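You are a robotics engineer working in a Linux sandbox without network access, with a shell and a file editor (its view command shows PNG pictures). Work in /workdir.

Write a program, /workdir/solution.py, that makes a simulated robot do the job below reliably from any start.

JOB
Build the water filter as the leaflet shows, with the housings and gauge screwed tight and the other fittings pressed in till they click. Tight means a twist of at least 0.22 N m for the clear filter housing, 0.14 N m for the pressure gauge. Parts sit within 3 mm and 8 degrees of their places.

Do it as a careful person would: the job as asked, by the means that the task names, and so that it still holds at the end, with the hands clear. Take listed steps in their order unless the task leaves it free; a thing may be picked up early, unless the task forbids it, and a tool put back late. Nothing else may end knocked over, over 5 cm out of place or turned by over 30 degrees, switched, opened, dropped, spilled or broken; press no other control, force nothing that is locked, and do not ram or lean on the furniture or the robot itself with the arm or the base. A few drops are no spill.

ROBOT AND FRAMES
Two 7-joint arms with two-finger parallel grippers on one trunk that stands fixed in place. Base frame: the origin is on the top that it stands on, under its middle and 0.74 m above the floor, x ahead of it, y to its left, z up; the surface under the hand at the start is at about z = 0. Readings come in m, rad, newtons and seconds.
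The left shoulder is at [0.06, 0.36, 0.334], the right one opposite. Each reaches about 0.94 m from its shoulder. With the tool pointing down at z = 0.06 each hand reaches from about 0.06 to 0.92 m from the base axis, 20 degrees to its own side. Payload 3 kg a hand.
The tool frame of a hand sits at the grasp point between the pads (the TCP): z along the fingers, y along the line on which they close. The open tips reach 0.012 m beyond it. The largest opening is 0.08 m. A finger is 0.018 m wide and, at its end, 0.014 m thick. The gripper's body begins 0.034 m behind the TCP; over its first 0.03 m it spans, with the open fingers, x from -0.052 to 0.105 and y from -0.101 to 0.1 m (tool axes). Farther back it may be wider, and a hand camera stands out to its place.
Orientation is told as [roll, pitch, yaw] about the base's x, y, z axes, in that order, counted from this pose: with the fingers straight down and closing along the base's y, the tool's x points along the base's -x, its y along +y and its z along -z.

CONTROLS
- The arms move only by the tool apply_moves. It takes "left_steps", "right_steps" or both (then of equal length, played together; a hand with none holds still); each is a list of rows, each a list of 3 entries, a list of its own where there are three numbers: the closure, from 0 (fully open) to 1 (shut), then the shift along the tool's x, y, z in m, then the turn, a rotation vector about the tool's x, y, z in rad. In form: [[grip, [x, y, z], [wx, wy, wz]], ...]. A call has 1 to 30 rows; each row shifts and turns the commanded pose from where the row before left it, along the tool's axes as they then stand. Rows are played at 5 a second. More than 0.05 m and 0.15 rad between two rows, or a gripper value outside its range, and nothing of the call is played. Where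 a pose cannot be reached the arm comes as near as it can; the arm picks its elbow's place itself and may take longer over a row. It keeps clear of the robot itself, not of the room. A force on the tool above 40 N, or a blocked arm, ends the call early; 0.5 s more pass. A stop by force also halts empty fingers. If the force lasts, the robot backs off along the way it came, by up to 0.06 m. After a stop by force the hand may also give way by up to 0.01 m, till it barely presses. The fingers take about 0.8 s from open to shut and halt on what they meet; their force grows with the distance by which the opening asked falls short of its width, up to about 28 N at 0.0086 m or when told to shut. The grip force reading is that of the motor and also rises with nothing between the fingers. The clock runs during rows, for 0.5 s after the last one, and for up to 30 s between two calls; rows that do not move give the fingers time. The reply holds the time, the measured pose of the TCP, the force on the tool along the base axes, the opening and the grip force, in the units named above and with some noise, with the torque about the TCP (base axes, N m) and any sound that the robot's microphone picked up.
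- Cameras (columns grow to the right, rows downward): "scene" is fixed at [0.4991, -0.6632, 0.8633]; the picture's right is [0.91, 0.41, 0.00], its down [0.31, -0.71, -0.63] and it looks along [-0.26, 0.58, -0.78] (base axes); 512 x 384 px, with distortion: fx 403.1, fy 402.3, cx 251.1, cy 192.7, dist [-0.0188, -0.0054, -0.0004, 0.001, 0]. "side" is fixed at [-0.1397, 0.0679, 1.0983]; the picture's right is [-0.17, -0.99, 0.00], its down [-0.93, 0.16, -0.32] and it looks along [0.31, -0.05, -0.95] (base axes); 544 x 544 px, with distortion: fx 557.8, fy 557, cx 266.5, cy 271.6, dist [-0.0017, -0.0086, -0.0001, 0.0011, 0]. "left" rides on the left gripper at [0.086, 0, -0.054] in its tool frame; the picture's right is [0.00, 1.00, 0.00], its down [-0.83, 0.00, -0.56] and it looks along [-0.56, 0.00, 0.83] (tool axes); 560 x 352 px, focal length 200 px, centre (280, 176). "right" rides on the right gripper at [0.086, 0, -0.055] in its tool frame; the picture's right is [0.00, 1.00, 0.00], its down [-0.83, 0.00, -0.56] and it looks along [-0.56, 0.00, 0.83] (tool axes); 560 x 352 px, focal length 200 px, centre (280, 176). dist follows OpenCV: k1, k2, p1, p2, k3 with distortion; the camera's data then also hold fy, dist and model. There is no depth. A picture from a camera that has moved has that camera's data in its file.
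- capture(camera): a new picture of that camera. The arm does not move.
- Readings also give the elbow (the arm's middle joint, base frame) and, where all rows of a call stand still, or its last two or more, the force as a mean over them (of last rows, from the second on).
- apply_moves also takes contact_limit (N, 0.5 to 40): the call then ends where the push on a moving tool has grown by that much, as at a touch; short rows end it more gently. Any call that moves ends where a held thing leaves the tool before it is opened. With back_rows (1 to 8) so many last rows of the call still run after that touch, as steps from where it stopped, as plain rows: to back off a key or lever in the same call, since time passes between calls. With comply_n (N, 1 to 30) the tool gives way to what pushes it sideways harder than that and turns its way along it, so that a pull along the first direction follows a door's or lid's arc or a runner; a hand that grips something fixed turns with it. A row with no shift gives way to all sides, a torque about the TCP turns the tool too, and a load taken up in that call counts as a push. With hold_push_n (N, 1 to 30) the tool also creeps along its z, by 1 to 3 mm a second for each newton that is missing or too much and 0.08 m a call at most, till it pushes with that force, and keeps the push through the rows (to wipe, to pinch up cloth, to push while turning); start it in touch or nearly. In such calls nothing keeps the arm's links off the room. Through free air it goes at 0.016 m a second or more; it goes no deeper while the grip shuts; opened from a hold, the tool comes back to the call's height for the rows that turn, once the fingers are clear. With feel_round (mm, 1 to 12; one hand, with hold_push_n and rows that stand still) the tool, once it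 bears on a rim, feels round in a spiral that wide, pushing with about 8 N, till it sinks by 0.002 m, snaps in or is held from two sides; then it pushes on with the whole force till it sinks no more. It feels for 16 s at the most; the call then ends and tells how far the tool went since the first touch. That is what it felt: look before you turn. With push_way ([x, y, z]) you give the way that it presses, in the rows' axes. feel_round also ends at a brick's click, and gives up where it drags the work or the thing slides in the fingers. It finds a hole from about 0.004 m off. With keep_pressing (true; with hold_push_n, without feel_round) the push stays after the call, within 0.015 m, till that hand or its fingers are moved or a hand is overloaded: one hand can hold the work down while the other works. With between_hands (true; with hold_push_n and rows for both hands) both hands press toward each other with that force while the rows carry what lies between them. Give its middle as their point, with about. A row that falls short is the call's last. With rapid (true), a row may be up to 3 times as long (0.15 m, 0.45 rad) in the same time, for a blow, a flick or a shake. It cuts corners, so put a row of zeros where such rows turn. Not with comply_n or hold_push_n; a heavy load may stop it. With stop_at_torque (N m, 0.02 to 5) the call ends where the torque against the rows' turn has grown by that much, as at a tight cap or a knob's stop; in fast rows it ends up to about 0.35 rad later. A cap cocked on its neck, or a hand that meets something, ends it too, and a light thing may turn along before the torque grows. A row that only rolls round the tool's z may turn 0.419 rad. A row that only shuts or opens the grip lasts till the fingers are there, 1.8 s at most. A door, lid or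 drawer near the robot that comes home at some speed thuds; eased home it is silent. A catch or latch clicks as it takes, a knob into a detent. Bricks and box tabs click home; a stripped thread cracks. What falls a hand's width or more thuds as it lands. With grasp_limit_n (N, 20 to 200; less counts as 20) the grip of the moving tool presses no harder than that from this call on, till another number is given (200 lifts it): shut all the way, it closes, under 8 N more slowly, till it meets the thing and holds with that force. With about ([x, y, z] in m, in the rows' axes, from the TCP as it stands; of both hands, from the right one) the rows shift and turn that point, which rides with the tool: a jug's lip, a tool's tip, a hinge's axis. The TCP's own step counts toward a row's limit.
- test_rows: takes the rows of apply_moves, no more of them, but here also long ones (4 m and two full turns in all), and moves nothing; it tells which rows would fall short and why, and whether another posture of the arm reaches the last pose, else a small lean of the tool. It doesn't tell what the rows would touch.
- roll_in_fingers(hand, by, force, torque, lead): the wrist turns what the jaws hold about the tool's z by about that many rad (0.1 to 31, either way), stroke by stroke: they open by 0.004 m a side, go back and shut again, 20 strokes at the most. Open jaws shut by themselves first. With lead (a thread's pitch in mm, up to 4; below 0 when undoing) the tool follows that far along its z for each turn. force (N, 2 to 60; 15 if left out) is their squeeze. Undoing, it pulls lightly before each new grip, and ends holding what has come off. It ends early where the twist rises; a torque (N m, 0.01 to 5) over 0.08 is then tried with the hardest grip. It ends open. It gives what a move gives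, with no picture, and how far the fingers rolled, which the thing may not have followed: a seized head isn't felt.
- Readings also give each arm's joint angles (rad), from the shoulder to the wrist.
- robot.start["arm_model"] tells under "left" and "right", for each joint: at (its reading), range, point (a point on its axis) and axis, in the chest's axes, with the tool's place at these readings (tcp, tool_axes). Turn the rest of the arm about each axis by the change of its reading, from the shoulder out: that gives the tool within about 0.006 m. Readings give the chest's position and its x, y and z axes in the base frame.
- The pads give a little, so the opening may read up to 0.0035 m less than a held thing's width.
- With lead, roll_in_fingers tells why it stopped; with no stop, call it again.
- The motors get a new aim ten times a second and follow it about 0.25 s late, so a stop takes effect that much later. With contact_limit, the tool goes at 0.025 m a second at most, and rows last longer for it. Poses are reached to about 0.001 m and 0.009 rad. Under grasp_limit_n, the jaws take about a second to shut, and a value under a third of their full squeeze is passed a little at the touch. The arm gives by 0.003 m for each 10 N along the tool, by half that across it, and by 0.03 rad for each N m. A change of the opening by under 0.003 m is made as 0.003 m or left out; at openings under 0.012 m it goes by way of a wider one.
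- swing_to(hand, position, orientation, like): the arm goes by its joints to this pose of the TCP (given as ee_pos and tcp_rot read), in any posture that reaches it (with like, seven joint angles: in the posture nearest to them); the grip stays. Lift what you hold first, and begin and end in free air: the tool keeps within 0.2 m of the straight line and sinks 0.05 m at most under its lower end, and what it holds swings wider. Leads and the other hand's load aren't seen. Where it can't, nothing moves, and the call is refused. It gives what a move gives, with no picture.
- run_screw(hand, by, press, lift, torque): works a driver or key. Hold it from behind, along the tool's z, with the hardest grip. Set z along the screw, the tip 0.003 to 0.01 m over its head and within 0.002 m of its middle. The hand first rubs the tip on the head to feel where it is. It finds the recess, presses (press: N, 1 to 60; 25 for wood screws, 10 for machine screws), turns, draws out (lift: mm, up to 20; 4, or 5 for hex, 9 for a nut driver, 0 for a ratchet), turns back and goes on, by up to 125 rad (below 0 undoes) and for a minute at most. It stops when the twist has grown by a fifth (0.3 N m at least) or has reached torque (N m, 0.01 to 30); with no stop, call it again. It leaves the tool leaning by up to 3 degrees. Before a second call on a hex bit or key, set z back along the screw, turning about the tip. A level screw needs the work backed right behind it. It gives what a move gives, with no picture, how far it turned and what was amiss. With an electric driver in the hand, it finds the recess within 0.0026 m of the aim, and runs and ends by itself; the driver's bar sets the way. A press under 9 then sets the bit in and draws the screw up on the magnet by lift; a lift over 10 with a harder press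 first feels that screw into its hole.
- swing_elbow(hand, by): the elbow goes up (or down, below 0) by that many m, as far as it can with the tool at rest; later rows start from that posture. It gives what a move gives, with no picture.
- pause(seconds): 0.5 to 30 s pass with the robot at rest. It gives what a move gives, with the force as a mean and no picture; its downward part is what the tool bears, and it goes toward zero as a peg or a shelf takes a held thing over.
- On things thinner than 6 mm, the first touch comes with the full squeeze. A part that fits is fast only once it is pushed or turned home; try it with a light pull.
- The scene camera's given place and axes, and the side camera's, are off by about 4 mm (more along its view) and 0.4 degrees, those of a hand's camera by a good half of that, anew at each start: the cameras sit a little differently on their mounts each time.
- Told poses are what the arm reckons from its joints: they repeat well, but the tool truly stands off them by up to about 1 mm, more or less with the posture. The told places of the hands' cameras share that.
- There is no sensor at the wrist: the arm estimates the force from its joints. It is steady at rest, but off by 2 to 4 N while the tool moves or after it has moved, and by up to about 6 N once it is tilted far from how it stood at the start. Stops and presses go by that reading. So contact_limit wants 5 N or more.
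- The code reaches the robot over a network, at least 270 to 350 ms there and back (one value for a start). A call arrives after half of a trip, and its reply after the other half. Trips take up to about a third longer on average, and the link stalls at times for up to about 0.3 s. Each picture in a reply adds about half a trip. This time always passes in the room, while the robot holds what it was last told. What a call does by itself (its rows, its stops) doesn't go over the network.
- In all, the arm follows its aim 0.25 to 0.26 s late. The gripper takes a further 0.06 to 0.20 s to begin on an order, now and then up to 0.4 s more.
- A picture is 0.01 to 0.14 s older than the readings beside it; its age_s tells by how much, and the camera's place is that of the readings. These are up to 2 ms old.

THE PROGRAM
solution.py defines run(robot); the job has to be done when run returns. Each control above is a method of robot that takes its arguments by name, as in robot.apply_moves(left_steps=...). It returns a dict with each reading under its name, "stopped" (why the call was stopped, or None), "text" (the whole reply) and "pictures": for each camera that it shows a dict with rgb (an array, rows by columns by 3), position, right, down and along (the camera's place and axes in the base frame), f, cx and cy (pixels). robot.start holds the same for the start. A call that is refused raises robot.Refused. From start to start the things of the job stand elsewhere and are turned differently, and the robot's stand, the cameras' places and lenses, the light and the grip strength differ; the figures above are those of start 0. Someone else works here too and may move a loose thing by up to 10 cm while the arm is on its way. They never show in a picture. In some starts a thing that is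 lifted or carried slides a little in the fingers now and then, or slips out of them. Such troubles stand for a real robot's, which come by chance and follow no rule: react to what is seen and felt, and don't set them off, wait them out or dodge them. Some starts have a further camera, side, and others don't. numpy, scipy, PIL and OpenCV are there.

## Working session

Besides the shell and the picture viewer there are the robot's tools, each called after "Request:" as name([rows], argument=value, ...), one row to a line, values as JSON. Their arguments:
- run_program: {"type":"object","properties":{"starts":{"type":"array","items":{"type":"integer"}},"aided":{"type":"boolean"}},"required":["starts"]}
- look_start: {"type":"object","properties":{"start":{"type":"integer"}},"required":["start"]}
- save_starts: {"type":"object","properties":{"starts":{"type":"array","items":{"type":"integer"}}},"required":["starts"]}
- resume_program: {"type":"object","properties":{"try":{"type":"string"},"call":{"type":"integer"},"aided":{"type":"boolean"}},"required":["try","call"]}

Start 0 reads:
time: 0.0
left_ee_pos: [0.4678, 0.4718, 0.338]
left_tcp_rot: [0.0, 0.0, 0.0]
left_contact_force: [0.0, 0.0, 0.0]
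left_moment: [0.0, 0.0, 0.0]
left_opening: 0.08
left_grip_force: 0.0
left_joint angles: [-0.281, -0.382, 0.014, 2.456, 0.007, 1.066, -0.272]
left_elbow: [0.021, 0.3471, 0.6578]
right_ee_pos: [0.5503, -0.0128, 0.3076]
right_tcp_rot: [0.002, 0.0, -0.002]
right_contact_force: [0.0, 0.0, 0.0]
right_moment: [0.0, 0.0, 0.0]
right_opening: 0.08
right_grip_force: 0.0
right_joint angles: [0.538, 0.18, 0.082, 1.902, -0.016, 1.061, 0.628]
right_elbow: [0.175, -0.2842, 0.63]
chest position: [-0.0001, -0.0, 0.334]
chest axes: [[1.0, 0.0004, 0.0], [-0.0004, 1.0, 0.0], [0.0, 0.0, 1.0]]
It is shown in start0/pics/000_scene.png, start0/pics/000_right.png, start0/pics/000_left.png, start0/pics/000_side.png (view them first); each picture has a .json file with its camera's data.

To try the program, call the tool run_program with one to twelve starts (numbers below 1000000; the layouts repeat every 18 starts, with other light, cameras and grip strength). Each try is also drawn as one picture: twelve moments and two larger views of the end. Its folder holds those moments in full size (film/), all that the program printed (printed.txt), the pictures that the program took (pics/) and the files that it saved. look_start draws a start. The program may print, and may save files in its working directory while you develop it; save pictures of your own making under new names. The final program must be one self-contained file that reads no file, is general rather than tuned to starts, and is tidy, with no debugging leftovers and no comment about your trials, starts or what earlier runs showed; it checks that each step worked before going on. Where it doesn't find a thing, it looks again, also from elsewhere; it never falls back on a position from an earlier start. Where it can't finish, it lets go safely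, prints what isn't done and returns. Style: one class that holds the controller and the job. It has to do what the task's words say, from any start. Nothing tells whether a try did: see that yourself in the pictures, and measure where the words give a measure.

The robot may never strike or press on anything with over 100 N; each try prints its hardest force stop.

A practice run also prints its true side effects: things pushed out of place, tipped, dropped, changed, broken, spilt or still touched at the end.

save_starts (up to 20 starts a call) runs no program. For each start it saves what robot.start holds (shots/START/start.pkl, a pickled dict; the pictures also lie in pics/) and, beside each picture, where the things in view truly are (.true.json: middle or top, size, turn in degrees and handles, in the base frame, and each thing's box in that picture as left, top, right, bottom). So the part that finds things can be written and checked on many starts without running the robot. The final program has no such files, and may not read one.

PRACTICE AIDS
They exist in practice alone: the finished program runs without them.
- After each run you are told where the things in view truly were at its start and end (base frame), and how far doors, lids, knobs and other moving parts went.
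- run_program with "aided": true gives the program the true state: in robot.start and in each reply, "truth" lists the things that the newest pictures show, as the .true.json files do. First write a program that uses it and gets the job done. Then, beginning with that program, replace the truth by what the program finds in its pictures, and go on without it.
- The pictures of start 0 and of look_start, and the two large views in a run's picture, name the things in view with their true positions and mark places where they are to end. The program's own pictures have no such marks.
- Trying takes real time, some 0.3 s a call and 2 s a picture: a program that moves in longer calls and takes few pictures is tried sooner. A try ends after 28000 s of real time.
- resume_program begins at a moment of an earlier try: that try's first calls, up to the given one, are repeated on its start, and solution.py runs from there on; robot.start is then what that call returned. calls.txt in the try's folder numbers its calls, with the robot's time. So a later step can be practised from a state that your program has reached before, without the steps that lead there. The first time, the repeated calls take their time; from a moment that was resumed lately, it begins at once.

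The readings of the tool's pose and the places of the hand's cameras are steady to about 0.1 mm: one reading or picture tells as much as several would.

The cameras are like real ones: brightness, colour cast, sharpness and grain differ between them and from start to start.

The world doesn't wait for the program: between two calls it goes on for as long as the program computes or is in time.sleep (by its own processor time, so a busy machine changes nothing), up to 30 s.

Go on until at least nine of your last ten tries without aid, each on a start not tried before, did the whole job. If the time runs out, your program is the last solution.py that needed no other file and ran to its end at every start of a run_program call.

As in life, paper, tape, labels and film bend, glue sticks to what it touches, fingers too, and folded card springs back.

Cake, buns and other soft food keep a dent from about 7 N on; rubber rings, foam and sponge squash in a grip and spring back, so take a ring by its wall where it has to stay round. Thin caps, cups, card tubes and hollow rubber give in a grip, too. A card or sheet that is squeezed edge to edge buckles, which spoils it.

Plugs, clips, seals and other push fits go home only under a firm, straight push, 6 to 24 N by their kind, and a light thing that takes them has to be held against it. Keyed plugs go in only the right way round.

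```bash
cd /workdir; ls -laR . | head -60; cat start0/pics/*.json | head -100; nproc; python3 -c "import cv2, scipy, numpy; print(cv2.__version__, scipy.__version__, numpy.__version__)"
```

```text
.:
total 16
drwxr-xr-x  4 agent agent 4096 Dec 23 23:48 .
drwxr-xr-x 22 root  root  4096 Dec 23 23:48 ..
drwxr-xr-x  2 agent agent 4096 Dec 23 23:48 pics
drwxr-xr-x  3 agent agent 4096 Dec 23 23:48 start0

./pics:
total 8
drwxr-xr-x 2 agent agent 4096 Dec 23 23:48 .
drwxr-xr-x 4 agent agent 4096 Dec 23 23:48 ..

./start0:
total 12
drwxr-xr-x 3 agent agent 4096 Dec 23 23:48 .
drwxr-xr-x 4 agent agent 4096 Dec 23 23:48 ..
drwxr-xr-x 2 agent agent 4096 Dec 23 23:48 pics

./start0/pics:
total 1216
drwxr-xr-x 2 agent agent   4096 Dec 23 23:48 .
drwxr-xr-x 3 agent agent   4096 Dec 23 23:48 ..
-rw-r--r-- 1 agent agent    197 Jan  1  1970 000_left.json
-rw-r--r-- 1 agent agent 216020 Jan  1  1970 000_left.png
-rw-r--r-- 1 agent agent    197 Jan  1  1970 000_right.json
-rw-r--r-- 1 agent agent 272589 Jan  1  1970 000_right.png
-rw-r--r-- 1 agent agent    275 Jan  1  1970 000_scene.json
-rw-r--r-- 1 agent agent 283658 Jan  1  1970 000_scene.png
-rw-r--r-- 1 agent agent    280 Jan  1  1970 000_side.json
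-rw-r--r-- 1 agent agent 439083 Jan  1  1970 000_side.png
{"position": [0.3816, 0.4714, 0.3931], "right": [0.0015, 1.0, -0.0008], "down": [0.8268, -0.0007, 0.5626], "along": [0.5626, -0.0014, -0.8268], "f": 200.2, "cx": 280.0, "cy": 176.0, "age_s": 0.026}{"position": [0.4653, -0.0117, 0.3621], "right": [0.0018, 1.0, 0.0002], "down": [0.8273, -0.0015, 0.5618], "along": [0.5618, -0.0009, -0.8273], "f": 200.2, "cx": 280.0, "cy": 176.0, "age_s": 0.042}{"position": [0.4991, -0.6632, 0.8633], "right": [0.9142, 0.4054, 0.0], "down": [0.3142, -0.7085, -0.632], "along": [-0.2562, 0.5777, -0.775], "f": 403.1, "cx": 251.1, "cy": 192.7, "fy": 402.3, "dist": [-0.0188, -0.0054, -0.0004, 0.001, 0], "model": "radial", "age_s": 0.089}{"position": [-0.1397, 0.0679, 1.0983], "right": [-0.1706, -0.9853, 0.0], "down": [-0.9345, 0.1618, -0.3172], "along": [0.3125, -0.0541, -0.9484], "f": 557.8, "cx": 266.5, "cy": 271.6, "fy": 557.0, "dist": [-0.0017, -0.0086, -0.0001, 0.0011, 0], "model": "radial", "age_s": 0.093}2
4.12.0 1.16.1 2.3.5
```

View /workdir/start0/pics/000_scene.png

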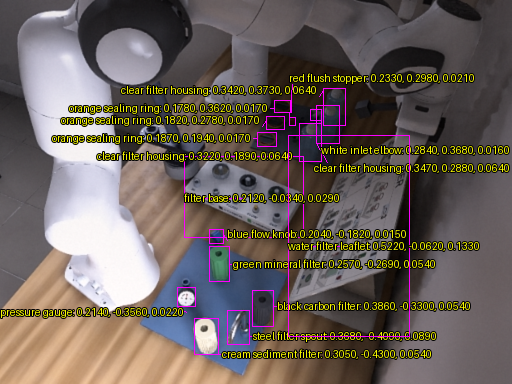

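View /workdir/start0/pics/000_side.png

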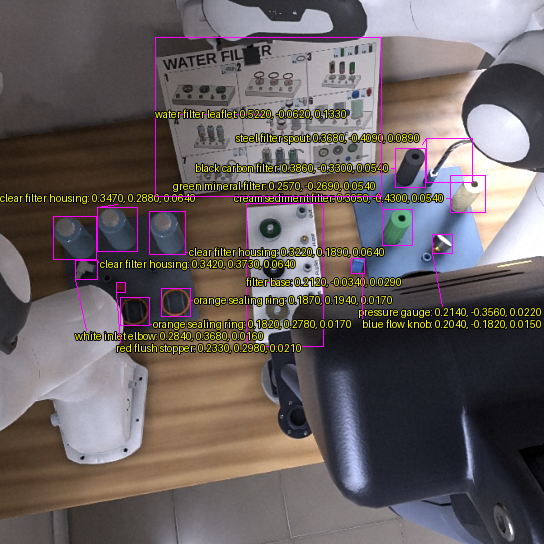

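View /workdir/start0/pics/000_left.png

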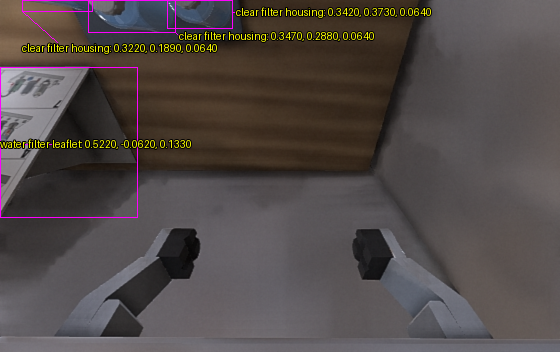

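View /workdir/start0/pics/000_right.png

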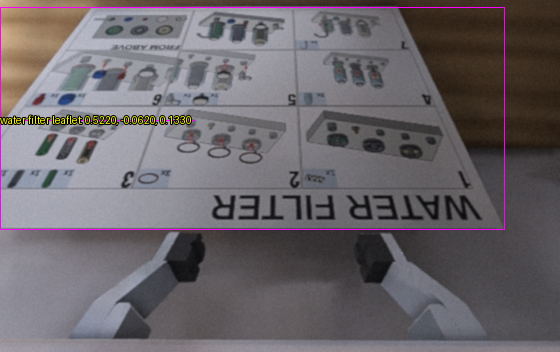

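Request:
save_starts(starts=[0,1,2,3,4,5,6,7,8,9,10,11,12,13,14,15,16,17,18,19])

```text
shots/0: start.pkl, pics/000_scene.true.json, pics/000_right.true.json, pics/000_left.true.json, pics/000_side.true.json
shots/1: start.pkl, pics/000_scene.true.json, pics/000_right.true.json, pics/000_left.true.json, pics/000_side.true.json
shots/2: start.pkl, pics/000_scene.true.json, pics/000_right.true.json, pics/000_left.true.json, pics/000_side.true.json
shots/3: start.pkl, pics/000_scene.true.json, pics/000_right.true.json, pics/000_left.true.json, pics/000_side.true.json
shots/4: start.pkl, pics/000_scene.true.json, pics/000_right.true.json, pics/000_left.true.json, pics/000_side.true.json
shots/5: start.pkl, pics/000_scene.true.json, pics/000_right.true.json, pics/000_left.true.json, pics/000_side.true.json
shots/6: start.pkl, pics/000_scene.true.json, pics/000_right.true.json, pics/000_left.true.json, pics/000_side.true.json
shots/7: start.pkl, pics/000_scene.true.json, pics/000_right.true.json, pics/000_left.true.json, pics/000_side.true.json
shots/8: start.pkl, pics/000_scene.true.json, pics/000_right.true.json, pics/000_left.true.json, pics/000_side.true.json
shots/9: start.pkl, pics/000_scene.true.json, pics/000_right.true.json, pics/000_left.true.json, pics/000_side.true.json
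shots/10: start.pkl, pics/000_scene.true.json, pics/000_right.true.json, pics/000_left.true.json, pics/000_side.true.json
shots/11: start.pkl, pics/000_scene.true.json, pics/000_right.true.json, pics/000_left.true.json, pics/000_side.true.json
shots/12: start.pkl, pics/000_scene.true.json, pics/000_right.true.json, pics/000_left.true.json, pics/000_side.true.json
shots/13: start.pkl, pics/000_scene.true.json, pics/000_right.true.json, pics/000_left.true.json, pics/000_side.true.json
shots/14: start.pkl, pics/000_scene.true.json, pics/000_right.true.json, pics/000_left.true.json, pics/000_side.true.json
shots/15: start.pkl, pics/000_scene.true.json, pics/000_right.true.json, pics/000_left.true.json, pics/000_side.true.json
shots/16: start.pkl, pics/000_scene.true.json, pics/000_right.true.json, pics/000_left.true.json, pics/000_side.true.json
shots/17: start.pkl, pics/000_scene.true.json, pics/000_right.true.json, pics/000_left.true.json, pics/000_side.true.json
shots/18: start.pkl, pics/000_scene.true.json, pics/000_right.true.json, pics/000_left.true.json, pics/000_side.true.json
shots/19: start.pkl, pics/000_scene.true.json, pics/000_right.true.json, pics/000_left.true.json, pics/000_side.true.json
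```

```bash
cd /workdir; ls shots/0 shots/0/pics; cat shots/0/pics/000_side.true.json; echo; python3 -c "
import pickle
d=pickle.load(open('shots/0/start.pkl','rb'))
for k,v in d.items():
    if k=='pictures':
        for c,p in v.items(): print(c,{a:(b if a!='rgb' else b.shape) for a,b in p.items()})
    else: print(k,v)
"
```

```text
shots/0:
pics
start.pkl

shots/0/pics:
000_left.json
000_left.png
000_left.true.json
000_right.json
000_right.png
000_right.true.json
000_scene.json
000_scene.png
000_scene.true.json
000_side.json
000_side.png
000_side.true.json
{"time_s": 0.0, "things": [{"name": "filter base", "centre": [0.212, -0.034, 0.029], "size": [0.29, 0.14, 0.058], "yaw": -5.0, "tilt": 0, "foot_top_z": [0.0, 0.058], "box": [246, 203, 323, 346]}, {"name": "orange sealing ring", "centre": [0.178, 0.362, 0.017], "size": [0.056, 0.056, 0.004], "yaw": -87.0, "tilt": 0, "foot_top_z": [0.015, 0.019]}, {"name": "cream sediment filter", "centre": [0.305, -0.43, 0.054], "size": [0.04, 0.04, 0.092], "yaw": 100.0, "tilt": 0, "foot_top_z": [0.008, 0.1], "box": [450, 175, 485, 212]}, {"name": "orange sealing ring", "centre": [0.182, 0.278, 0.017], "size": [0.056, 0.056, 0.004], "yaw": -87.0, "tilt": 0, "foot_top_z": [0.015, 0.019], "box": [120, 297, 149, 325]}, {"name": "black carbon filter", "centre": [0.386, -0.33, 0.054], "size": [0.04, 0.04, 0.092], "yaw": -176.0, "tilt": 0, "foot_top_z": [0.008, 0.1], "box": [395, 148, 425, 187]}, {"name": "orange sealing ring", "centre": [0.187, 0.194, 0.017], "size": [0.056, 0.056, 0.004], "yaw": -87.0, "tilt": 0, "foot_top_z": [0.015, 0.019], "box": [161, 288, 190, 316]}, {"name": "green mineral filter", "centre": [0.257, -0.269, 0.054], "size": [0.04, 0.04, 0.092], "yaw": 101.0, "tilt": 0, "foot_top_z": [0.008, 0.1], "box": [382, 209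, 412, 245]}, {"name": "clear filter housing", "centre": [0.342, 0.373, 0.064], "size": [0.056, 0.056, 0.112], "yaw": -87.0, "tilt": 0, "foot_top_z": [0.008, 0.12], "box": [53, 216, 96, 259]}, {"name": "clear filter housing", "centre": [0.347, 0.288, 0.064], "size": [0.056, 0.056, 0.112], "yaw": -87.0, "tilt": 0, "foot_top_z": [0.008, 0.12], "box": [97, 207, 137, 251]}, {"name": "clear filter housing", "centre": [0.322, 0.189, 0.064], "size": [0.056, 0.056, 0.112], "yaw": -165.0, "tilt": 0, "foot_top_z": [0.008, 0.12], "box": [149, 211, 185, 254]}, {"name": "white inlet elbow", "centre": [0.284, 0.368, 0.016], "size": [0.037, 0.018, 0.039], "yaw": 63.0, "tilt": 90, "foot_top_z": [0.006, 0.027], "box": [75, 260, 97, 279]}, {"name": "pressure gauge", "centre": [0.214, -0.356, 0.022], "size": [0.04, 0.04, 0.034], "yaw": -127.0, "tilt": 51, "foot_top_z": [-0.01, 0.054], "box": [432, 234, 452, 253]}, {"name": "red flush stopper", "centre": [0.233, 0.298, 0.021], "size": [0.016, 0.016, 0.026], "yaw": 48.0, "tilt": 0, "foot_top_z": [0.008, 0.034], "box": [116, 282, 125, 292]}, {"name": "blue flow knob", "centre": [0.204, -0.182, 0.015], "size": [0.03, 0.03, 0.021], "yaw": 157.0, "tilt": 90, "foot_top_z": [-0.006, 0.036], "box": [351, 258, 364, 273]}, {"name": "steel filter spout", "centre": [0.368, -0.409, 0.089], "size": [0.073, 0.019, 0.16], "yaw": -90.0, "tilt": 5, "foot_top_z": [0.006, 0.171], "box": [426, 138, 472, 182]}, {"name": "water filter leaflet", "centre": [0.522, -0.062, 0.133], "size": [0.42, 0.193, 0.265], "yaw": -90.0, "tilt": 0, "foot_top_z": [0.0, 0.265], "box": [155, 37, 381, 196]}]}
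stopped None
text time: 0.0
left_ee_pos: [0.4678, 0.4718, 0.338]
left_tcp_rot: [0.0, 0.0, 0.0]
left_contact_force: [0.0, 0.0, 0.0]
left_moment: [0.0, 0.0, 0.0]
left_opening: 0.08
left_grip_force: 0.0
left_joint angles: [-0.281, -0.382, 0.014, 2.456, 0.007, 1.066, -0.272]
left_elbow: [0.021, 0.3471, 0.6578]
right_ee_pos: [0.5503, -0.0128, 0.3076]
right_tcp_rot: [0.002, 0.0, -0.002]
right_contact_force: [0.0, 0.0, 0.0]
right_moment: [0.0, 0.0, 0.0]
right_opening: 0.08
right_grip_force: 0.0
right_joint angles: [0.538, 0.18, 0.082, 1.902, -0.016, 1.061, 0.628]
right_elbow: [0.175, -0.2842, 0.63]
chest position: [-0.0001, -0.0, 0.334]
chest axes: [[1.0, 0.0004, 0.0], [-0.0004, 1.0, 0.0], [0.0, 0.0, 1.0]]
time 0.0
left_ee_pos [0.4678, 0.4718, 0.338]
left_tcp_rot [0.0, 0.0, 0.0]
left_contact_force [0.0, 0.0, 0.0]
left_moment [0.0, 0.0, 0.0]
left_opening 0.08
left_grip_force 0.0
left_joint angles [-0.281, -0.382, 0.014, 2.456, 0.007, 1.066, -0.272]
left_elbow [0.021, 0.3471, 0.6578]
right_ee_pos [0.5503, -0.0128, 0.3076]
right_tcp_rot [0.002, 0.0, -0.002]
right_contact_force [0.0, 0.0, 0.0]
right_moment [0.0, 0.0, 0.0]
right_opening 0.08
right_grip_force 0.0
right_joint angles [0.538, 0.18, 0.082, 1.902, -0.016, 1.061, 0.628]
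right_elbow [0.175, -0.2842, 0.63]
chest position [-0.0001, -0.0, 0.334]
chest axes [[1.0, 0.0004, 0.0], [-0.0004, 1.0, 0.0], [0.0, 0.0, 1.0]]
scene {'position': array([ 0.4991, -0.6632,  0.8633]), 'right': array([0.9142, 0.4054, 0.    ]), 'down': array([ 0.3142, -0.7085, -0.632 ]), 'along': array([-0.2562,  0.5777, -0.775 ]), 'f': 403.1, 'cx': 251.1, 'cy': 192.7, 'fy': 402.3, 'dist': array([-0.0188, -0.0054, -0.0004,  0.001 ,  0.    ]), 'model': 'radial', 'age_s': 0.089, 'rgb': (384, 512, 3)}
right {'position': array([ 0.4653, -0.0117,  0.3621]), 'right': array([1.8e-03, 1.0e+00, 2.0e-04]), 'down': array([ 0.8273, -0.0015,  0.5618]), 'along': array([ 0.5618, -0.0009, -0.8273]), 'f': 200.2, 'cx': 280.0, 'cy': 176.0, 'age_s': 0.042, 'rgb': (352, 560, 3)}
left {'position': array([0.3816, 0.4714, 0.3931]), 'right': array([ 1.5e-03,  1.0e+00, -8.0e-04]), 'down': array([ 8.268e-01, -7.000e-04,  5.626e-01]), 'along': array([ 0.5626, -0.0014, -0.8268]), 'f': 200.2, 'cx': 280.0, 'cy': 176.0, 'age_s': 0.026, 'rgb': (352, 560, 3)}
side {'position': array([-0.1397,  0.0679,  1.0983]), 'right': array([-0.1706, -0.9853,  0.    ]), 'down': array([-0.9345,  0.1618, -0.3172]), 'along': array([ 0.3125, -0.0541, -0.9484]), 'f': 557.8, 'cx': 266.5, 'cy': 271.6, 'fy': 557.0, 'dist': array([-0.0017, -0.0086, -0.0001,  0.0011,  0.    ]), 'model': 'radial', 'age_s': 0.093, 'rgb': (544, 544, 3)}
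arm_model {'left': {'at': [-0.2817, -0.38188, 0.01396, 2.4562, 0.00628, 1.06692, -0.27279], 'range': [[-2.86234, 2.86234], [-1.72788, 1.72788], [-2.86234, 2.86234], [0.10472, 3.03687], [-2.86234, 2.86234], [-0.57596, 3.12414], [-3.64774, 2.07694]], 'point': [[0.06, 0.36, 0.0], [0.06, 0.36, 0.0], [-0.0531, 0.3273, 0.2933], [0.0207, 0.3474, 0.324], [0.3832, 0.4479, 0.211], [0.3832, 0.4479, 0.211], [0.468, 0.4715, 0.104]], 'axis': [[0.0, 0.0, -1.0], [-0.278, 0.9606, 0.0], [0.358, 0.1036, -0.9279], [-0.2656, 0.9641, 0.0052], [-0.8438, -0.235, 0.4825], [-0.2684, 0.9633, -0.0002], [-0.0005, 0.0001, 1.0]], 'slides': [False, False, False, False, False, False, False], 'tcp': [0.4681, 0.4715, 0.004], 'tool_axes': [[-1.0, 0.001, -0.0005], [0.001, 1.0, -0.0001], [0.0005, -0.0001, -1.0]]}, 'right': {'at': [0.53774, 0.17977, 0.08221, 1.90171, -0.01571, 1.06046, 0.62779], 'range': [[-2.86234, 2.86234], [-1.72788, 1.72788], [-2.86234, 2.86234], [0.10472, 3.03687], [-2.86234, 2.86234], [-0.57596, 3.12414], [-3.64774, 2.07694]], 'point': [[0.06, -0.36, 0.0], [0.06, -0.36, 0.0], [0.1085, -0.3311, 0.3109], [0.1745, -0.2838, 0.2962], [0.4794, -0.0647, 0.1808], [0.4794, -0.0647, 0.1808], [0.5506, -0.013, 0.0738]], 'axis': [[0.0, 0.0, 1.0], [-0.5123, 0.8588, 0.0], [0.1535, 0.0916, 0.9839], [-0.5799, 0.8146, 0.0147], [0.7068, 0.512, -0.4882], [-0.5862, 0.8102, 0.001], [-0.0003, 0.001, -1.0]], 'slides': [False, False, False, False, False, False, False], 'tcp': [0.5506, -0.0129, -0.0262], 'tool_axes': [[-1.0, 0.0015, 0.0003], [0.0015, 1.0, 0.001], [-0.0003, 0.001, -1.0]]}}
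```

```bash
cd /workdir; mkdir -p tools view; cat > tools/truths.py <<'E'
import json,glob,pickle
for s in range(20):
    th={}
    for f in sorted(glob.glob(f'shots/{s}/pics/*.true.json')):
        for t in json.load(open(f))['things']:
            th[(t['name'],tuple(t['centre']))]=t
    d=pickle.load(open(f'shots/{s}/start.pkl','rb'))
    print('START',s,d['left_ee_pos'],d['right_ee_pos'],d['chest position'],d['chest axes'][0], d['pictures']['scene']['position'], d['pictures']['side']['position'])
    for k in sorted(th):
        t=th[k]; print('   ',t['name'].ljust(24),t['centre'],t['size'],t['yaw'],t['tilt'],t['foot_top_z'],{a:b for a,b in t.items() if a not in('name','centre','size','yaw','tilt','foot_top_z','box')})
E
python3 tools/truths.py > view/truths.txt; head -150 view/truths.txt
```

```text
START 0 [0.4678, 0.4718, 0.338] [0.5503, -0.0128, 0.3076] [-0.0001, -0.0, 0.334] [1.0, 0.0004, 0.0] [ 0.4991 -0.6632  0.8633] [-0.1397  0.0679  1.0983]
    black carbon filter      [0.386, -0.33, 0.054] [0.04, 0.04, 0.092] -176.0 0 [0.008, 0.1] {}
    blue flow knob           [0.204, -0.182, 0.015] [0.03, 0.03, 0.021] 157.0 90 [-0.006, 0.036] {}
    clear filter housing     [0.322, 0.189, 0.064] [0.056, 0.056, 0.112] -165.0 0 [0.008, 0.12] {}
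    clear filter housing     [0.342, 0.373, 0.064] [0.056, 0.056, 0.112] -87.0 0 [0.008, 0.12] {}
    clear filter housing     [0.347, 0.288, 0.064] [0.056, 0.056, 0.112] -87.0 0 [0.008, 0.12] {}
    cream sediment filter    [0.305, -0.43, 0.054] [0.04, 0.04, 0.092] 100.0 0 [0.008, 0.1] {}
    filter base              [0.212, -0.034, 0.029] [0.29, 0.14, 0.058] -5.0 0 [0.0, 0.058] {}
    green mineral filter     [0.257, -0.269, 0.054] [0.04, 0.04, 0.092] 101.0 0 [0.008, 0.1] {}
    orange sealing ring      [0.178, 0.362, 0.017] [0.056, 0.056, 0.004] -87.0 0 [0.015, 0.019] {}
    orange sealing ring      [0.182, 0.278, 0.017] [0.056, 0.056, 0.004] -87.0 0 [0.015, 0.019] {}
    orange sealing ring      [0.187, 0.194, 0.017] [0.056, 0.056, 0.004] -87.0 0 [0.015, 0.019] {}
    pressure gauge           [0.214, -0.356, 0.022] [0.04, 0.04, 0.034] -127.0 51 [-0.01, 0.054] {}
    red flush stopper        [0.233, 0.298, 0.021] [0.016, 0.016, 0.026] 48.0 0 [0.008, 0.034] {}
    steel filter spout       [0.368, -0.409, 0.089] [0.073, 0.019, 0.16] -90.0 5 [0.006, 0.171] {}
    water filter leaflet     [0.522, -0.062, 0.133] [0.42, 0.193, 0.265] -90.0 0 [0.0, 0.265] {}
    white inlet elbow        [0.284, 0.368, 0.016] [0.037, 0.018, 0.039] 63.0 90 [0.006, 0.027] {}
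START 1 [0.3413, 0.5005, 0.2577] [0.5571, 0.056, 0.3513] [0.0001, 0.0, 0.334] [1.0, 0.0004, 0.0] [ 0.5317 -0.5095  0.8424] [-0.1371 -0.2856  0.9302]
    black carbon filter      [0.396, -0.26, 0.054] [0.04, 0.04, 0.092] 72.0 0 [0.008, 0.1] {}
    blue flow knob           [0.278, -0.064, 0.019] [0.03, 0.03, 0.021] 44.0 0 [0.008, 0.029] {}
    clear filter housing     [0.353, 0.226, 0.039] [0.056, 0.056, 0.112] 151.0 78 [-0.008, 0.087] {}
    clear filter housing     [0.44, 0.505, 0.064] [0.056, 0.056, 0.112] -94.0 0 [0.008, 0.12] {}
    clear filter housing     [0.443, 0.297, 0.064] [0.056, 0.056, 0.112] -121.0 0 [0.008, 0.12] {}
    cream sediment filter    [0.483, -0.013, 0.02] [0.04, 0.04, 0.092] -11.0 90 [-0.007, 0.047] {}
    filter base              [0.325, 0.104, 0.029] [0.29, 0.14, 0.058] -4.0 0 [0.0, 0.058] {}
    green mineral filter     [0.253, -0.287, 0.054] [0.04, 0.04, 0.092] -46.0 0 [0.008, 0.1] {}
    grey parts board         [0.354, 0.425, 0.011] [0.25, 0.25, 0.022] -94.0 0 [0.0, 0.022] {}
    orange sealing ring      [0.263, 0.347, 0.017] [0.056, 0.056, 0.004] -94.0 0 [0.015, 0.019] {}
    orange sealing ring      [0.269, 0.431, 0.017] [0.056, 0.056, 0.004] -94.0 0 [0.015, 0.019] {}
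    orange sealing ring      [0.275, 0.515, 0.017] [0.056, 0.056, 0.004] -94.0 0 [0.015, 0.019] {}
    pressure gauge           [0.263, -0.181, 0.025] [0.04, 0.04, 0.034] -85.0 0 [0.008, 0.042] {}
    red flush stopper        [0.367, 0.411, 0.021] [0.016, 0.016, 0.026] -142.0 0 [0.008, 0.034] {}
    steel filter spout       [0.456, -0.276, 0.089] [0.073, 0.019, 0.16] -96.0 4 [0.007, 0.171] {}
    white inlet elbow        [0.383, 0.534, 0.016] [0.037, 0.018, 0.039] 30.0 90 [0.006, 0.027] {}
START 2 [0.5072, 0.44, 0.3043] [0.599, -0.1015, 0.2947] [0.0001, -0.0, 0.3341] [1.0, 0.0, 0.0] [ 0.4869 -0.7503  0.6622] [0.0154 0.1526 1.1144]
    black carbon filter      [0.374, -0.394, 0.054] [0.04, 0.04, 0.092] -171.0 0 [0.008, 0.1] {}
    blue flow knob           [0.271, -0.165, 0.019] [0.03, 0.03, 0.021] -92.0 0 [0.008, 0.029] {}
    clear filter housing     [0.362, 0.51, 0.028] [0.056, 0.056, 0.112] 91.0 90 [-0.001, 0.056] {}
    clear filter housing     [0.446, 0.514, 0.028] [0.056, 0.056, 0.112] 179.0 90 [-0.012, 0.068] {}
    clear filter housing     [0.464, 0.225, 0.064] [0.056, 0.056, 0.112] -13.0 0 [0.008, 0.12] {}
    cream sediment filter    [0.43, -0.192, 0.054] [0.04, 0.04, 0.092] -107.0 0 [0.008, 0.1] {}
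    filter base              [0.338, 0.046, 0.029] [0.29, 0.14, 0.058] 11.0 0 [0.0, 0.058] {}
    green mineral filter     [0.338, -0.331, 0.054] [0.04, 0.04, 0.092] 43.0 0 [0.008, 0.1] {}
    orange sealing ring      [0.26, 0.237, 0.017] [0.056, 0.056, 0.004] -92.0 0 [0.015, 0.019] {}
    orange sealing ring      [0.263, 0.321, 0.017] [0.056, 0.056, 0.004] -92.0 0 [0.015, 0.019] {}
    orange sealing ring      [0.265, 0.405, 0.017] [0.056, 0.056, 0.004] -92.0 0 [0.015, 0.019] {}
    pressure gauge           [0.248, -0.292, 0.025] [0.04, 0.04, 0.034] -15.0 0 [0.008, 0.042] {}
    red flush stopper        [0.338, 0.233, 0.021] [0.016, 0.016, 0.026] -172.0 0 [0.008, 0.034] {}
    steel filter spout       [0.457, -0.361, 0.089] [0.073, 0.019, 0.16] -90.0 4 [0.007, 0.171] {}
    water filter leaflet     [0.634, 0.06, 0.133] [0.42, 0.193, 0.265] -93.0 0 [0.0, 0.265] {}
    white inlet elbow        [0.374, 0.38, 0.016] [0.037, 0.018, 0.039] 38.0 90 [0.006, 0.027] {}
START 3 [0.4939, 0.4555, 0.2613] [0.4846, 0.0097, 0.2932] [-0.0001, -0.0001, 0.3339] [1.0, 0.0, 0.0] [ 0.0652 -0.7147  0.6742] [-0.04    0.0016  1.0941]
    black carbon filter      [0.362, -0.286, 0.054] [0.04, 0.04, 0.092] 142.0 0 [0.008, 0.1] {}
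    blue flow knob           [0.256, -0.133, 0.019] [0.03, 0.03, 0.021] 123.0 0 [0.008, 0.029] {}
    clear filter housing     [0.388, 0.099, 0.028] [0.056, 0.056, 0.112] -165.0 91 [-0.004, 0.06] {}
    clear filter housing     [0.445, 0.375, 0.064] [0.056, 0.056, 0.112] -90.0 0 [0.008, 0.12] {}
    clear filter housing     [0.547, 0.512, 0.028] [0.056, 0.056, 0.112] 116.0 90 [-0.009, 0.065] {}
    cream sediment filter    [0.452, -0.175, 0.054] [0.04, 0.04, 0.092] 69.0 0 [0.008, 0.1] {}
    filter base              [0.286, 0.071, 0.029] [0.29, 0.14, 0.058] -81.0 0 [0.0, 0.058] {}
    green mineral filter     [0.331, -0.357, 0.054] [0.04, 0.04, 0.092] -20.0 0 [0.008, 0.1] {}
    orange sealing ring      [0.28, 0.291, 0.017] [0.056, 0.056, 0.004] -90.0 0 [0.015, 0.019] {}
    orange sealing ring      [0.28, 0.375, 0.017] [0.056, 0.056, 0.004] -90.0 0 [0.015, 0.019] {}
    orange sealing ring      [0.28, 0.459, 0.017] [0.056, 0.056, 0.004] -90.0 0 [0.015, 0.019] {}
    pressure gauge           [0.255, -0.213, 0.025] [0.04, 0.04, 0.034] 63.0 0 [0.008, 0.042] {}
    red flush stopper        [0.385, 0.357, 0.021] [0.016, 0.016, 0.026] -100.0 0 [0.008, 0.034] {}
    steel filter spout       [0.457, -0.311, 0.089] [0.073, 0.019, 0.16] -90.0 4 [0.007, 0.171] {}
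    water filter leaflet     [0.636, 0.064, 0.133] [0.42, 0.193, 0.265] -88.0 0 [0.0, 0.265] {}
    white inlet elbow        [0.362, 0.488, 0.016] [0.037, 0.018, 0.039] -49.0 90 [0.006, 0.027] {}
START 4 [0.4989, 0.4534, 0.3489] [0.5594, -0.0691, 0.3066] [0.0001, 0.0001, 0.3341] [1.0, 0.0, 0.0] [ 0.3176 -0.6257  0.8564] [-0.0124  0.1494  1.1204]
    black carbon filter      [0.302, -0.297, 0.054] [0.04, 0.04, 0.092] -60.0 0 [0.008, 0.1] {}
    blue flow knob           [0.183, -0.17, 0.016] [0.03, 0.03, 0.021] -162.0 26 [-0.002, 0.034] {}
    clear filter housing     [0.395, 0.325, 0.064] [0.056, 0.056, 0.112] -90.0 0 [0.008, 0.12] {}
    clear filter housing     [0.429, 0.23, 0.064] [0.056, 0.056, 0.112] -95.0 0 [0.008, 0.12] {}
    clear filter housing     [0.451, 0.508, 0.028] [0.056, 0.056, 0.112] 147.0 90 [-0.009, 0.065] {}
    cream sediment filter    [0.265, -0.383, 0.054] [0.04, 0.04, 0.092] 116.0 0 [0.008, 0.1] {}
    filter base              [0.274, 0.03, 0.029] [0.29, 0.14, 0.058] -2.0 0 [0.0, 0.058] {}
    green mineral filter     [0.411, -0.242, 0.054] [0.04, 0.04, 0.092] -167.0 0 [0.008, 0.1] {}
    orange sealing ring      [0.23, 0.241, 0.017] [0.056, 0.056, 0.004] -90.0 0 [0.015, 0.019] {}
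    orange sealing ring      [0.23, 0.325, 0.017] [0.056, 0.056, 0.004] -90.0 0 [0.015, 0.019] {}
    orange sealing ring      [0.23, 0.409, 0.017] [0.056, 0.056, 0.004] -90.0 0 [0.015, 0.019] {}
    pressure gauge           [0.21, -0.271, 0.025] [0.04, 0.04, 0.034] -32.0 0 [0.008, 0.042] {}
    red flush stopper        [0.327, 0.327, 0.021] [0.016, 0.016, 0.026] 138.0 0 [0.008, 0.034] {}
    steel filter spout       [0.407, -0.361, 0.089] [0.073, 0.019, 0.16] -90.0 4 [0.007, 0.171] {}
    water filter leaflet     [0.582, 0.004, 0.133] [0.42, 0.193, 0.265] -92.0 0 [0.0, 0.265] {}
    white inlet elbow        [0.333, 0.45, 0.016] [0.037, 0.018, 0.039] -87.0 90 [0.004, 0.027] {}
START 5 [0.555, 0.4067, 0.3347] [0.5463, -0.1219, 0.2753] [0.0001, 0.0001, 0.334] [1.0, 0.0004, 0.0] [ 0.1215 -0.7467  0.8233] [0.0998 0.2502 1.0888]
    black carbon filter      [0.414, -0.204, 0.054] [0.04, 0.04, 0.092] 128.0 0 [0.008, 0.1] {}
    blue flow knob           [0.279, -0.148, 0.016] [0.03, 0.03, 0.021] -98.0 24 [-0.001, 0.032] {}
    clear filter housing     [0.464, 0.366, 0.064] [0.056, 0.056, 0.112] 22.0 0 [0.008, 0.12] {}
    clear filter housing     [0.527, 0.114, 0.028] [0.056, 0.056, 0.112] -163.0 90 [-0.001, 0.057] {}
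    clear filter housing     [0.567, 0.282, 0.028] [0.056, 0.056, 0.112] -1.0 90 [-0.001, 0.056] {}
    cream sediment filter    [0.326, -0.467, 0.02] [0.04, 0.04, 0.092] 95.0 90 [0.0, 0.04] {}
    filter base              [0.285, -0.001, 0.029] [0.29, 0.14, 0.058] 14.0 0 [0.0, 0.058] {}
    green mineral filter     [0.403, -0.291, 0.054] [0.04, 0.04, 0.092] -92.0 0 [0.008, 0.1] {}
    orange sealing ring      [0.287, 0.406, 0.017] [0.056, 0.056, 0.004] -90.0 0 [0.015, 0.019] {}
    orange sealing ring      [0.288, 0.238, 0.017] [0.056, 0.056, 0.004] -90.0 0 [0.015, 0.019] {}
    orange sealing ring      [0.288, 0.322, 0.017] [0.056, 0.056, 0.004] -90.0 0 [0.015, 0.019] {}
    pressure gauge           [0.23, -0.22, 0.017] [0.04, 0.04, 0.034] -19.0 0 [0.0, 0.034] {}
    red flush stopper        [0.394, 0.334, 0.021] [0.016, 0.016, 0.026] 173.0 0 [0.008, 0.034] {}
    steel filter spout       [0.452, -0.364, 0.089] [0.073, 0.019, 0.16] -92.0 4 [0.007, 0.171] {}
    water filter leaflet     [0.644, -0.01, 0.133] [0.42, 0.193, 0.265] -90.0 0 [0.0, 0.265] {}
    white inlet elbow        [0.354, 0.219, 0.016] [0.037, 0.018, 0.039] 58.0 90 [0.006, 0.027] {}
START 6 [0.3826, 0.462, 0.2569] [0.5119, 0.0488, 0.3114] [0.0001, 0.0001, 0.334] [1.0, 0.0004, 0.0] [ 0.5819 -0.6863  0.6522] [0.021  0.0573 1.1181]
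    black carbon filter      [0.277, -0.339, 0.054] [0.04, 0.04, 0.092] -150.0 0 [0.008, 0.1] {}
    blue flow knob           [0.182, -0.078, 0.011] [0.03, 0.03, 0.021] -85.0 0 [0.0, 0.021] {}
    clear filter housing     [0.316, 0.275, 0.064] [0.056, 0.056, 0.112] -150.0 0 [0.008, 0.12] {}
    clear filter housing     [0.416, 0.152, 0.028] [0.056, 0.056, 0.112] -136.0 91 [-0.012, 0.068] {}
    clear filter housing     [0.513, 0.519, 0.028] [0.056, 0.056, 0.112] 110.0 90 [-0.009, 0.065] {}
    cream sediment filter    [0.502, -0.174, 0.02] [0.04, 0.04, 0.092] 87.0 90 [-0.007, 0.047] {}
    filter base              [0.244, 0.075, 0.029] [0.29, 0.14, 0.058] -6.0 0 [0.0, 0.058] {}
    green mineral filter     [0.352, -0.24, 0.054] [0.04, 0.04, 0.092] -63.0 0 [0.008, 0.1] {}
    orange sealing ring      [0.23, 0.291, 0.017] [0.056, 0.056, 0.004] -90.0 0 [0.015, 0.019] {}
    orange sealing ring      [0.23, 0.375, 0.017] [0.056, 0.056, 0.004] -90.0 0 [0.015, 0.019] {}
    orange sealing ring      [0.23, 0.459, 0.017] [0.056, 0.056, 0.004] -90.0 0 [0.015, 0.019] {}
    pressure gauge           [0.21, -0.207, 0.025] [0.04, 0.04, 0.034] -8.0 0 [0.008, 0.042] {}
    red flush stopper        [0.313, 0.376, 0.021] [0.016, 0.016, 0.026] -70.0 0 [0.008, 0.034] {}
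    steel filter spout       [0.407, -0.311, 0.089] [0.073, 0.019, 0.16] -90.0 4 [0.007, 0.171] {}
    water filter leaflet     [0.587, 0.106, 0.133] [0.42, 0.193, 0.265] -91.0 0 [0.0, 0.265] {}
    white inlet elbow        [0.376, 0.458, 0.016] [0.037, 0.018, 0.039] 84.0 90 [0.006, 0.027] {}
START 7 [0.5285, 0.3238, 0.3529] [0.6383, -0.1574, 0.269] [-0.0, -0.0002, 0.3339] [1.0, 0.0, 0.0] [ 0.3159 -0.7536  0.8302] [0.0893 0.0771 1.0784]
    black carbon filter      [0.344, -0.406, 0.054] [0.04, 0.04, 0.092] -179.0 0 [0.008, 0.1] {}
    blue flow knob           [0.258, -0.314, 0.019] [0.03, 0.03, 0.021] -94.0 0 [0.008, 0.029] {}
    clear filter housing     [0.359, 0.339, 0.064] [0.056, 0.056, 0.112] 2.0 0 [0.008, 0.12] {}
    clear filter housing     [0.43, 0.309, 0.064] [0.056, 0.056, 0.112] -91.0 0 [0.008, 0.12] {}
    clear filter housing     [0.452, 0.208, 0.064] [0.056, 0.056, 0.112] 147.0 0 [0.008, 0.12] {}
    cream sediment filter    [0.295, -0.476, 0.054] [0.04, 0.04, 0.092] -127.0 0 [0.008, 0.1] {}
    filter base              [0.361, -0.082, 0.029] [0.29, 0.14, 0.058] -91.0 0 [0.0, 0.058] {}
    green mineral filter     [0.431, -0.34, 0.054] [0.04, 0.04, 0.092] -3.0 0 [0.008, 0.1] {}
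    orange sealing ring      [0.263, 0.142, 0.017] [0.056, 0.056, 0.004] -91.0 0 [0.015, 0.019] {}
    orange sealing ring      [0.264, 0.226, 0.017] [0.056, 0.056, 0.004] -91.0 0 [0.015, 0.019] {}
    orange sealing ring      [0.265, 0.31, 0.017] [0.056, 0.056, 0.004] -91.0 0 [0.015, 0.019] {}
    pressure gauge           [0.252, -0.392, 0.027] [0.04, 0.04, 0.034] -94.0 0 [0.01, 0.044] {}
    red flush stopper        [0.355, 0.155, 0.021] [0.016, 0.016, 0.026] 177.0 0 [0.008, 0.034] {}
    steel filter spout       [0.418, -0.48, 0.089] [0.073, 0.019, 0.16] -94.0 4 [0.007, 0.171] {}
    water filter leaflet     [0.624, -0.073, 0.133] [0.42, 0.193, 0.265] -89.0 0 [0.0, 0.265] {}
    white inlet elbow        [0.357, 0.122, 0.016] [0.037, 0.018, 0.039] -6.0 90 [0.006, 0.027] {}
START 8 [0.4758, 0.3274, 0.3467] [0.6518, -0.1456, 0.3229] [-0.0, -0.0, 0.334] [1.0, 0.0, 0.0] [ 0.545  -0.731   0.6997] [-0.0037  0.0483  1.1053]
    black carbon filter      [0.388, -0.227, 0.054] [0.04, 0.04, 0.092] 63.0 0 [0.008, 0.1] {}
    blue flow knob           [0.247, -0.191, 0.019] [0.03, 0.03, 0.021] -60.0 0 [0.008, 0.029] {}
    clear filter housing     [0.45, 0.515, 0.028] [0.056, 0.056, 0.112] 176.0 91 [-0.012, 0.068] {}
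    clear filter housing     [0.482, 0.317, 0.064] [0.056, 0.056, 0.112] 156.0 0 [0.008, 0.12] {}
    clear filter housing     [0.493, 0.132, 0.028] [0.056, 0.056, 0.112] -170.0 91 [-0.01, 0.066] {}
    cream sediment filter    [0.468, -0.193, 0.054] [0.04, 0.04, 0.092] 83.0 0 [0.008, 0.1] {}
    filter base              [0.335, 0.011, 0.029] [0.29, 0.14, 0.058] 166.0 0 [0.0, 0.058] {}
    green mineral filter     [0.335, -0.371, 0.054] [0.04, 0.04, 0.092] 4.0 0 [0.008, 0.1] {}
    orange sealing ring      [0.277, 0.399, 0.017] [0.056, 0.056, 0.004] -87.0 0 [0.015, 0.019] {}
    orange sealing ring      [0.281, 0.315, 0.017] [0.056, 0.056, 0.004] -87.0 0 [0.015, 0.019] {}
    orange sealing ring      [0.285, 0.232, 0.017] [0.056, 0.056, 0.004] -87.0 0 [0.015, 0.019] {}
    pressure gauge           [0.268, -0.259, 0.027] [0.04, 0.04, 0.034] -104.0 0 [0.01, 0.044] {}
    red flush stopper        [0.38, 0.249, 0.021] [0.016, 0.016, 0.026] 91.0 0 [0.008, 0.034] {}
```

```bash
cd /workdir; python3 -c "
from PIL import Image
for cam,(w,h) in (('scene',(512,384)),('side',(544,544))):
  for g in range(2):
    M=Image.new('RGB',(w*3,h*3))
    for i in range(9):
        M.paste(Image.open(f'shots/{g*9+i}/pics/000_{cam}.png'),((i%3)*w,(i//3)*h))
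    M.save(f'view/{cam}{g}.png')
"
```

```text
(no output)
```

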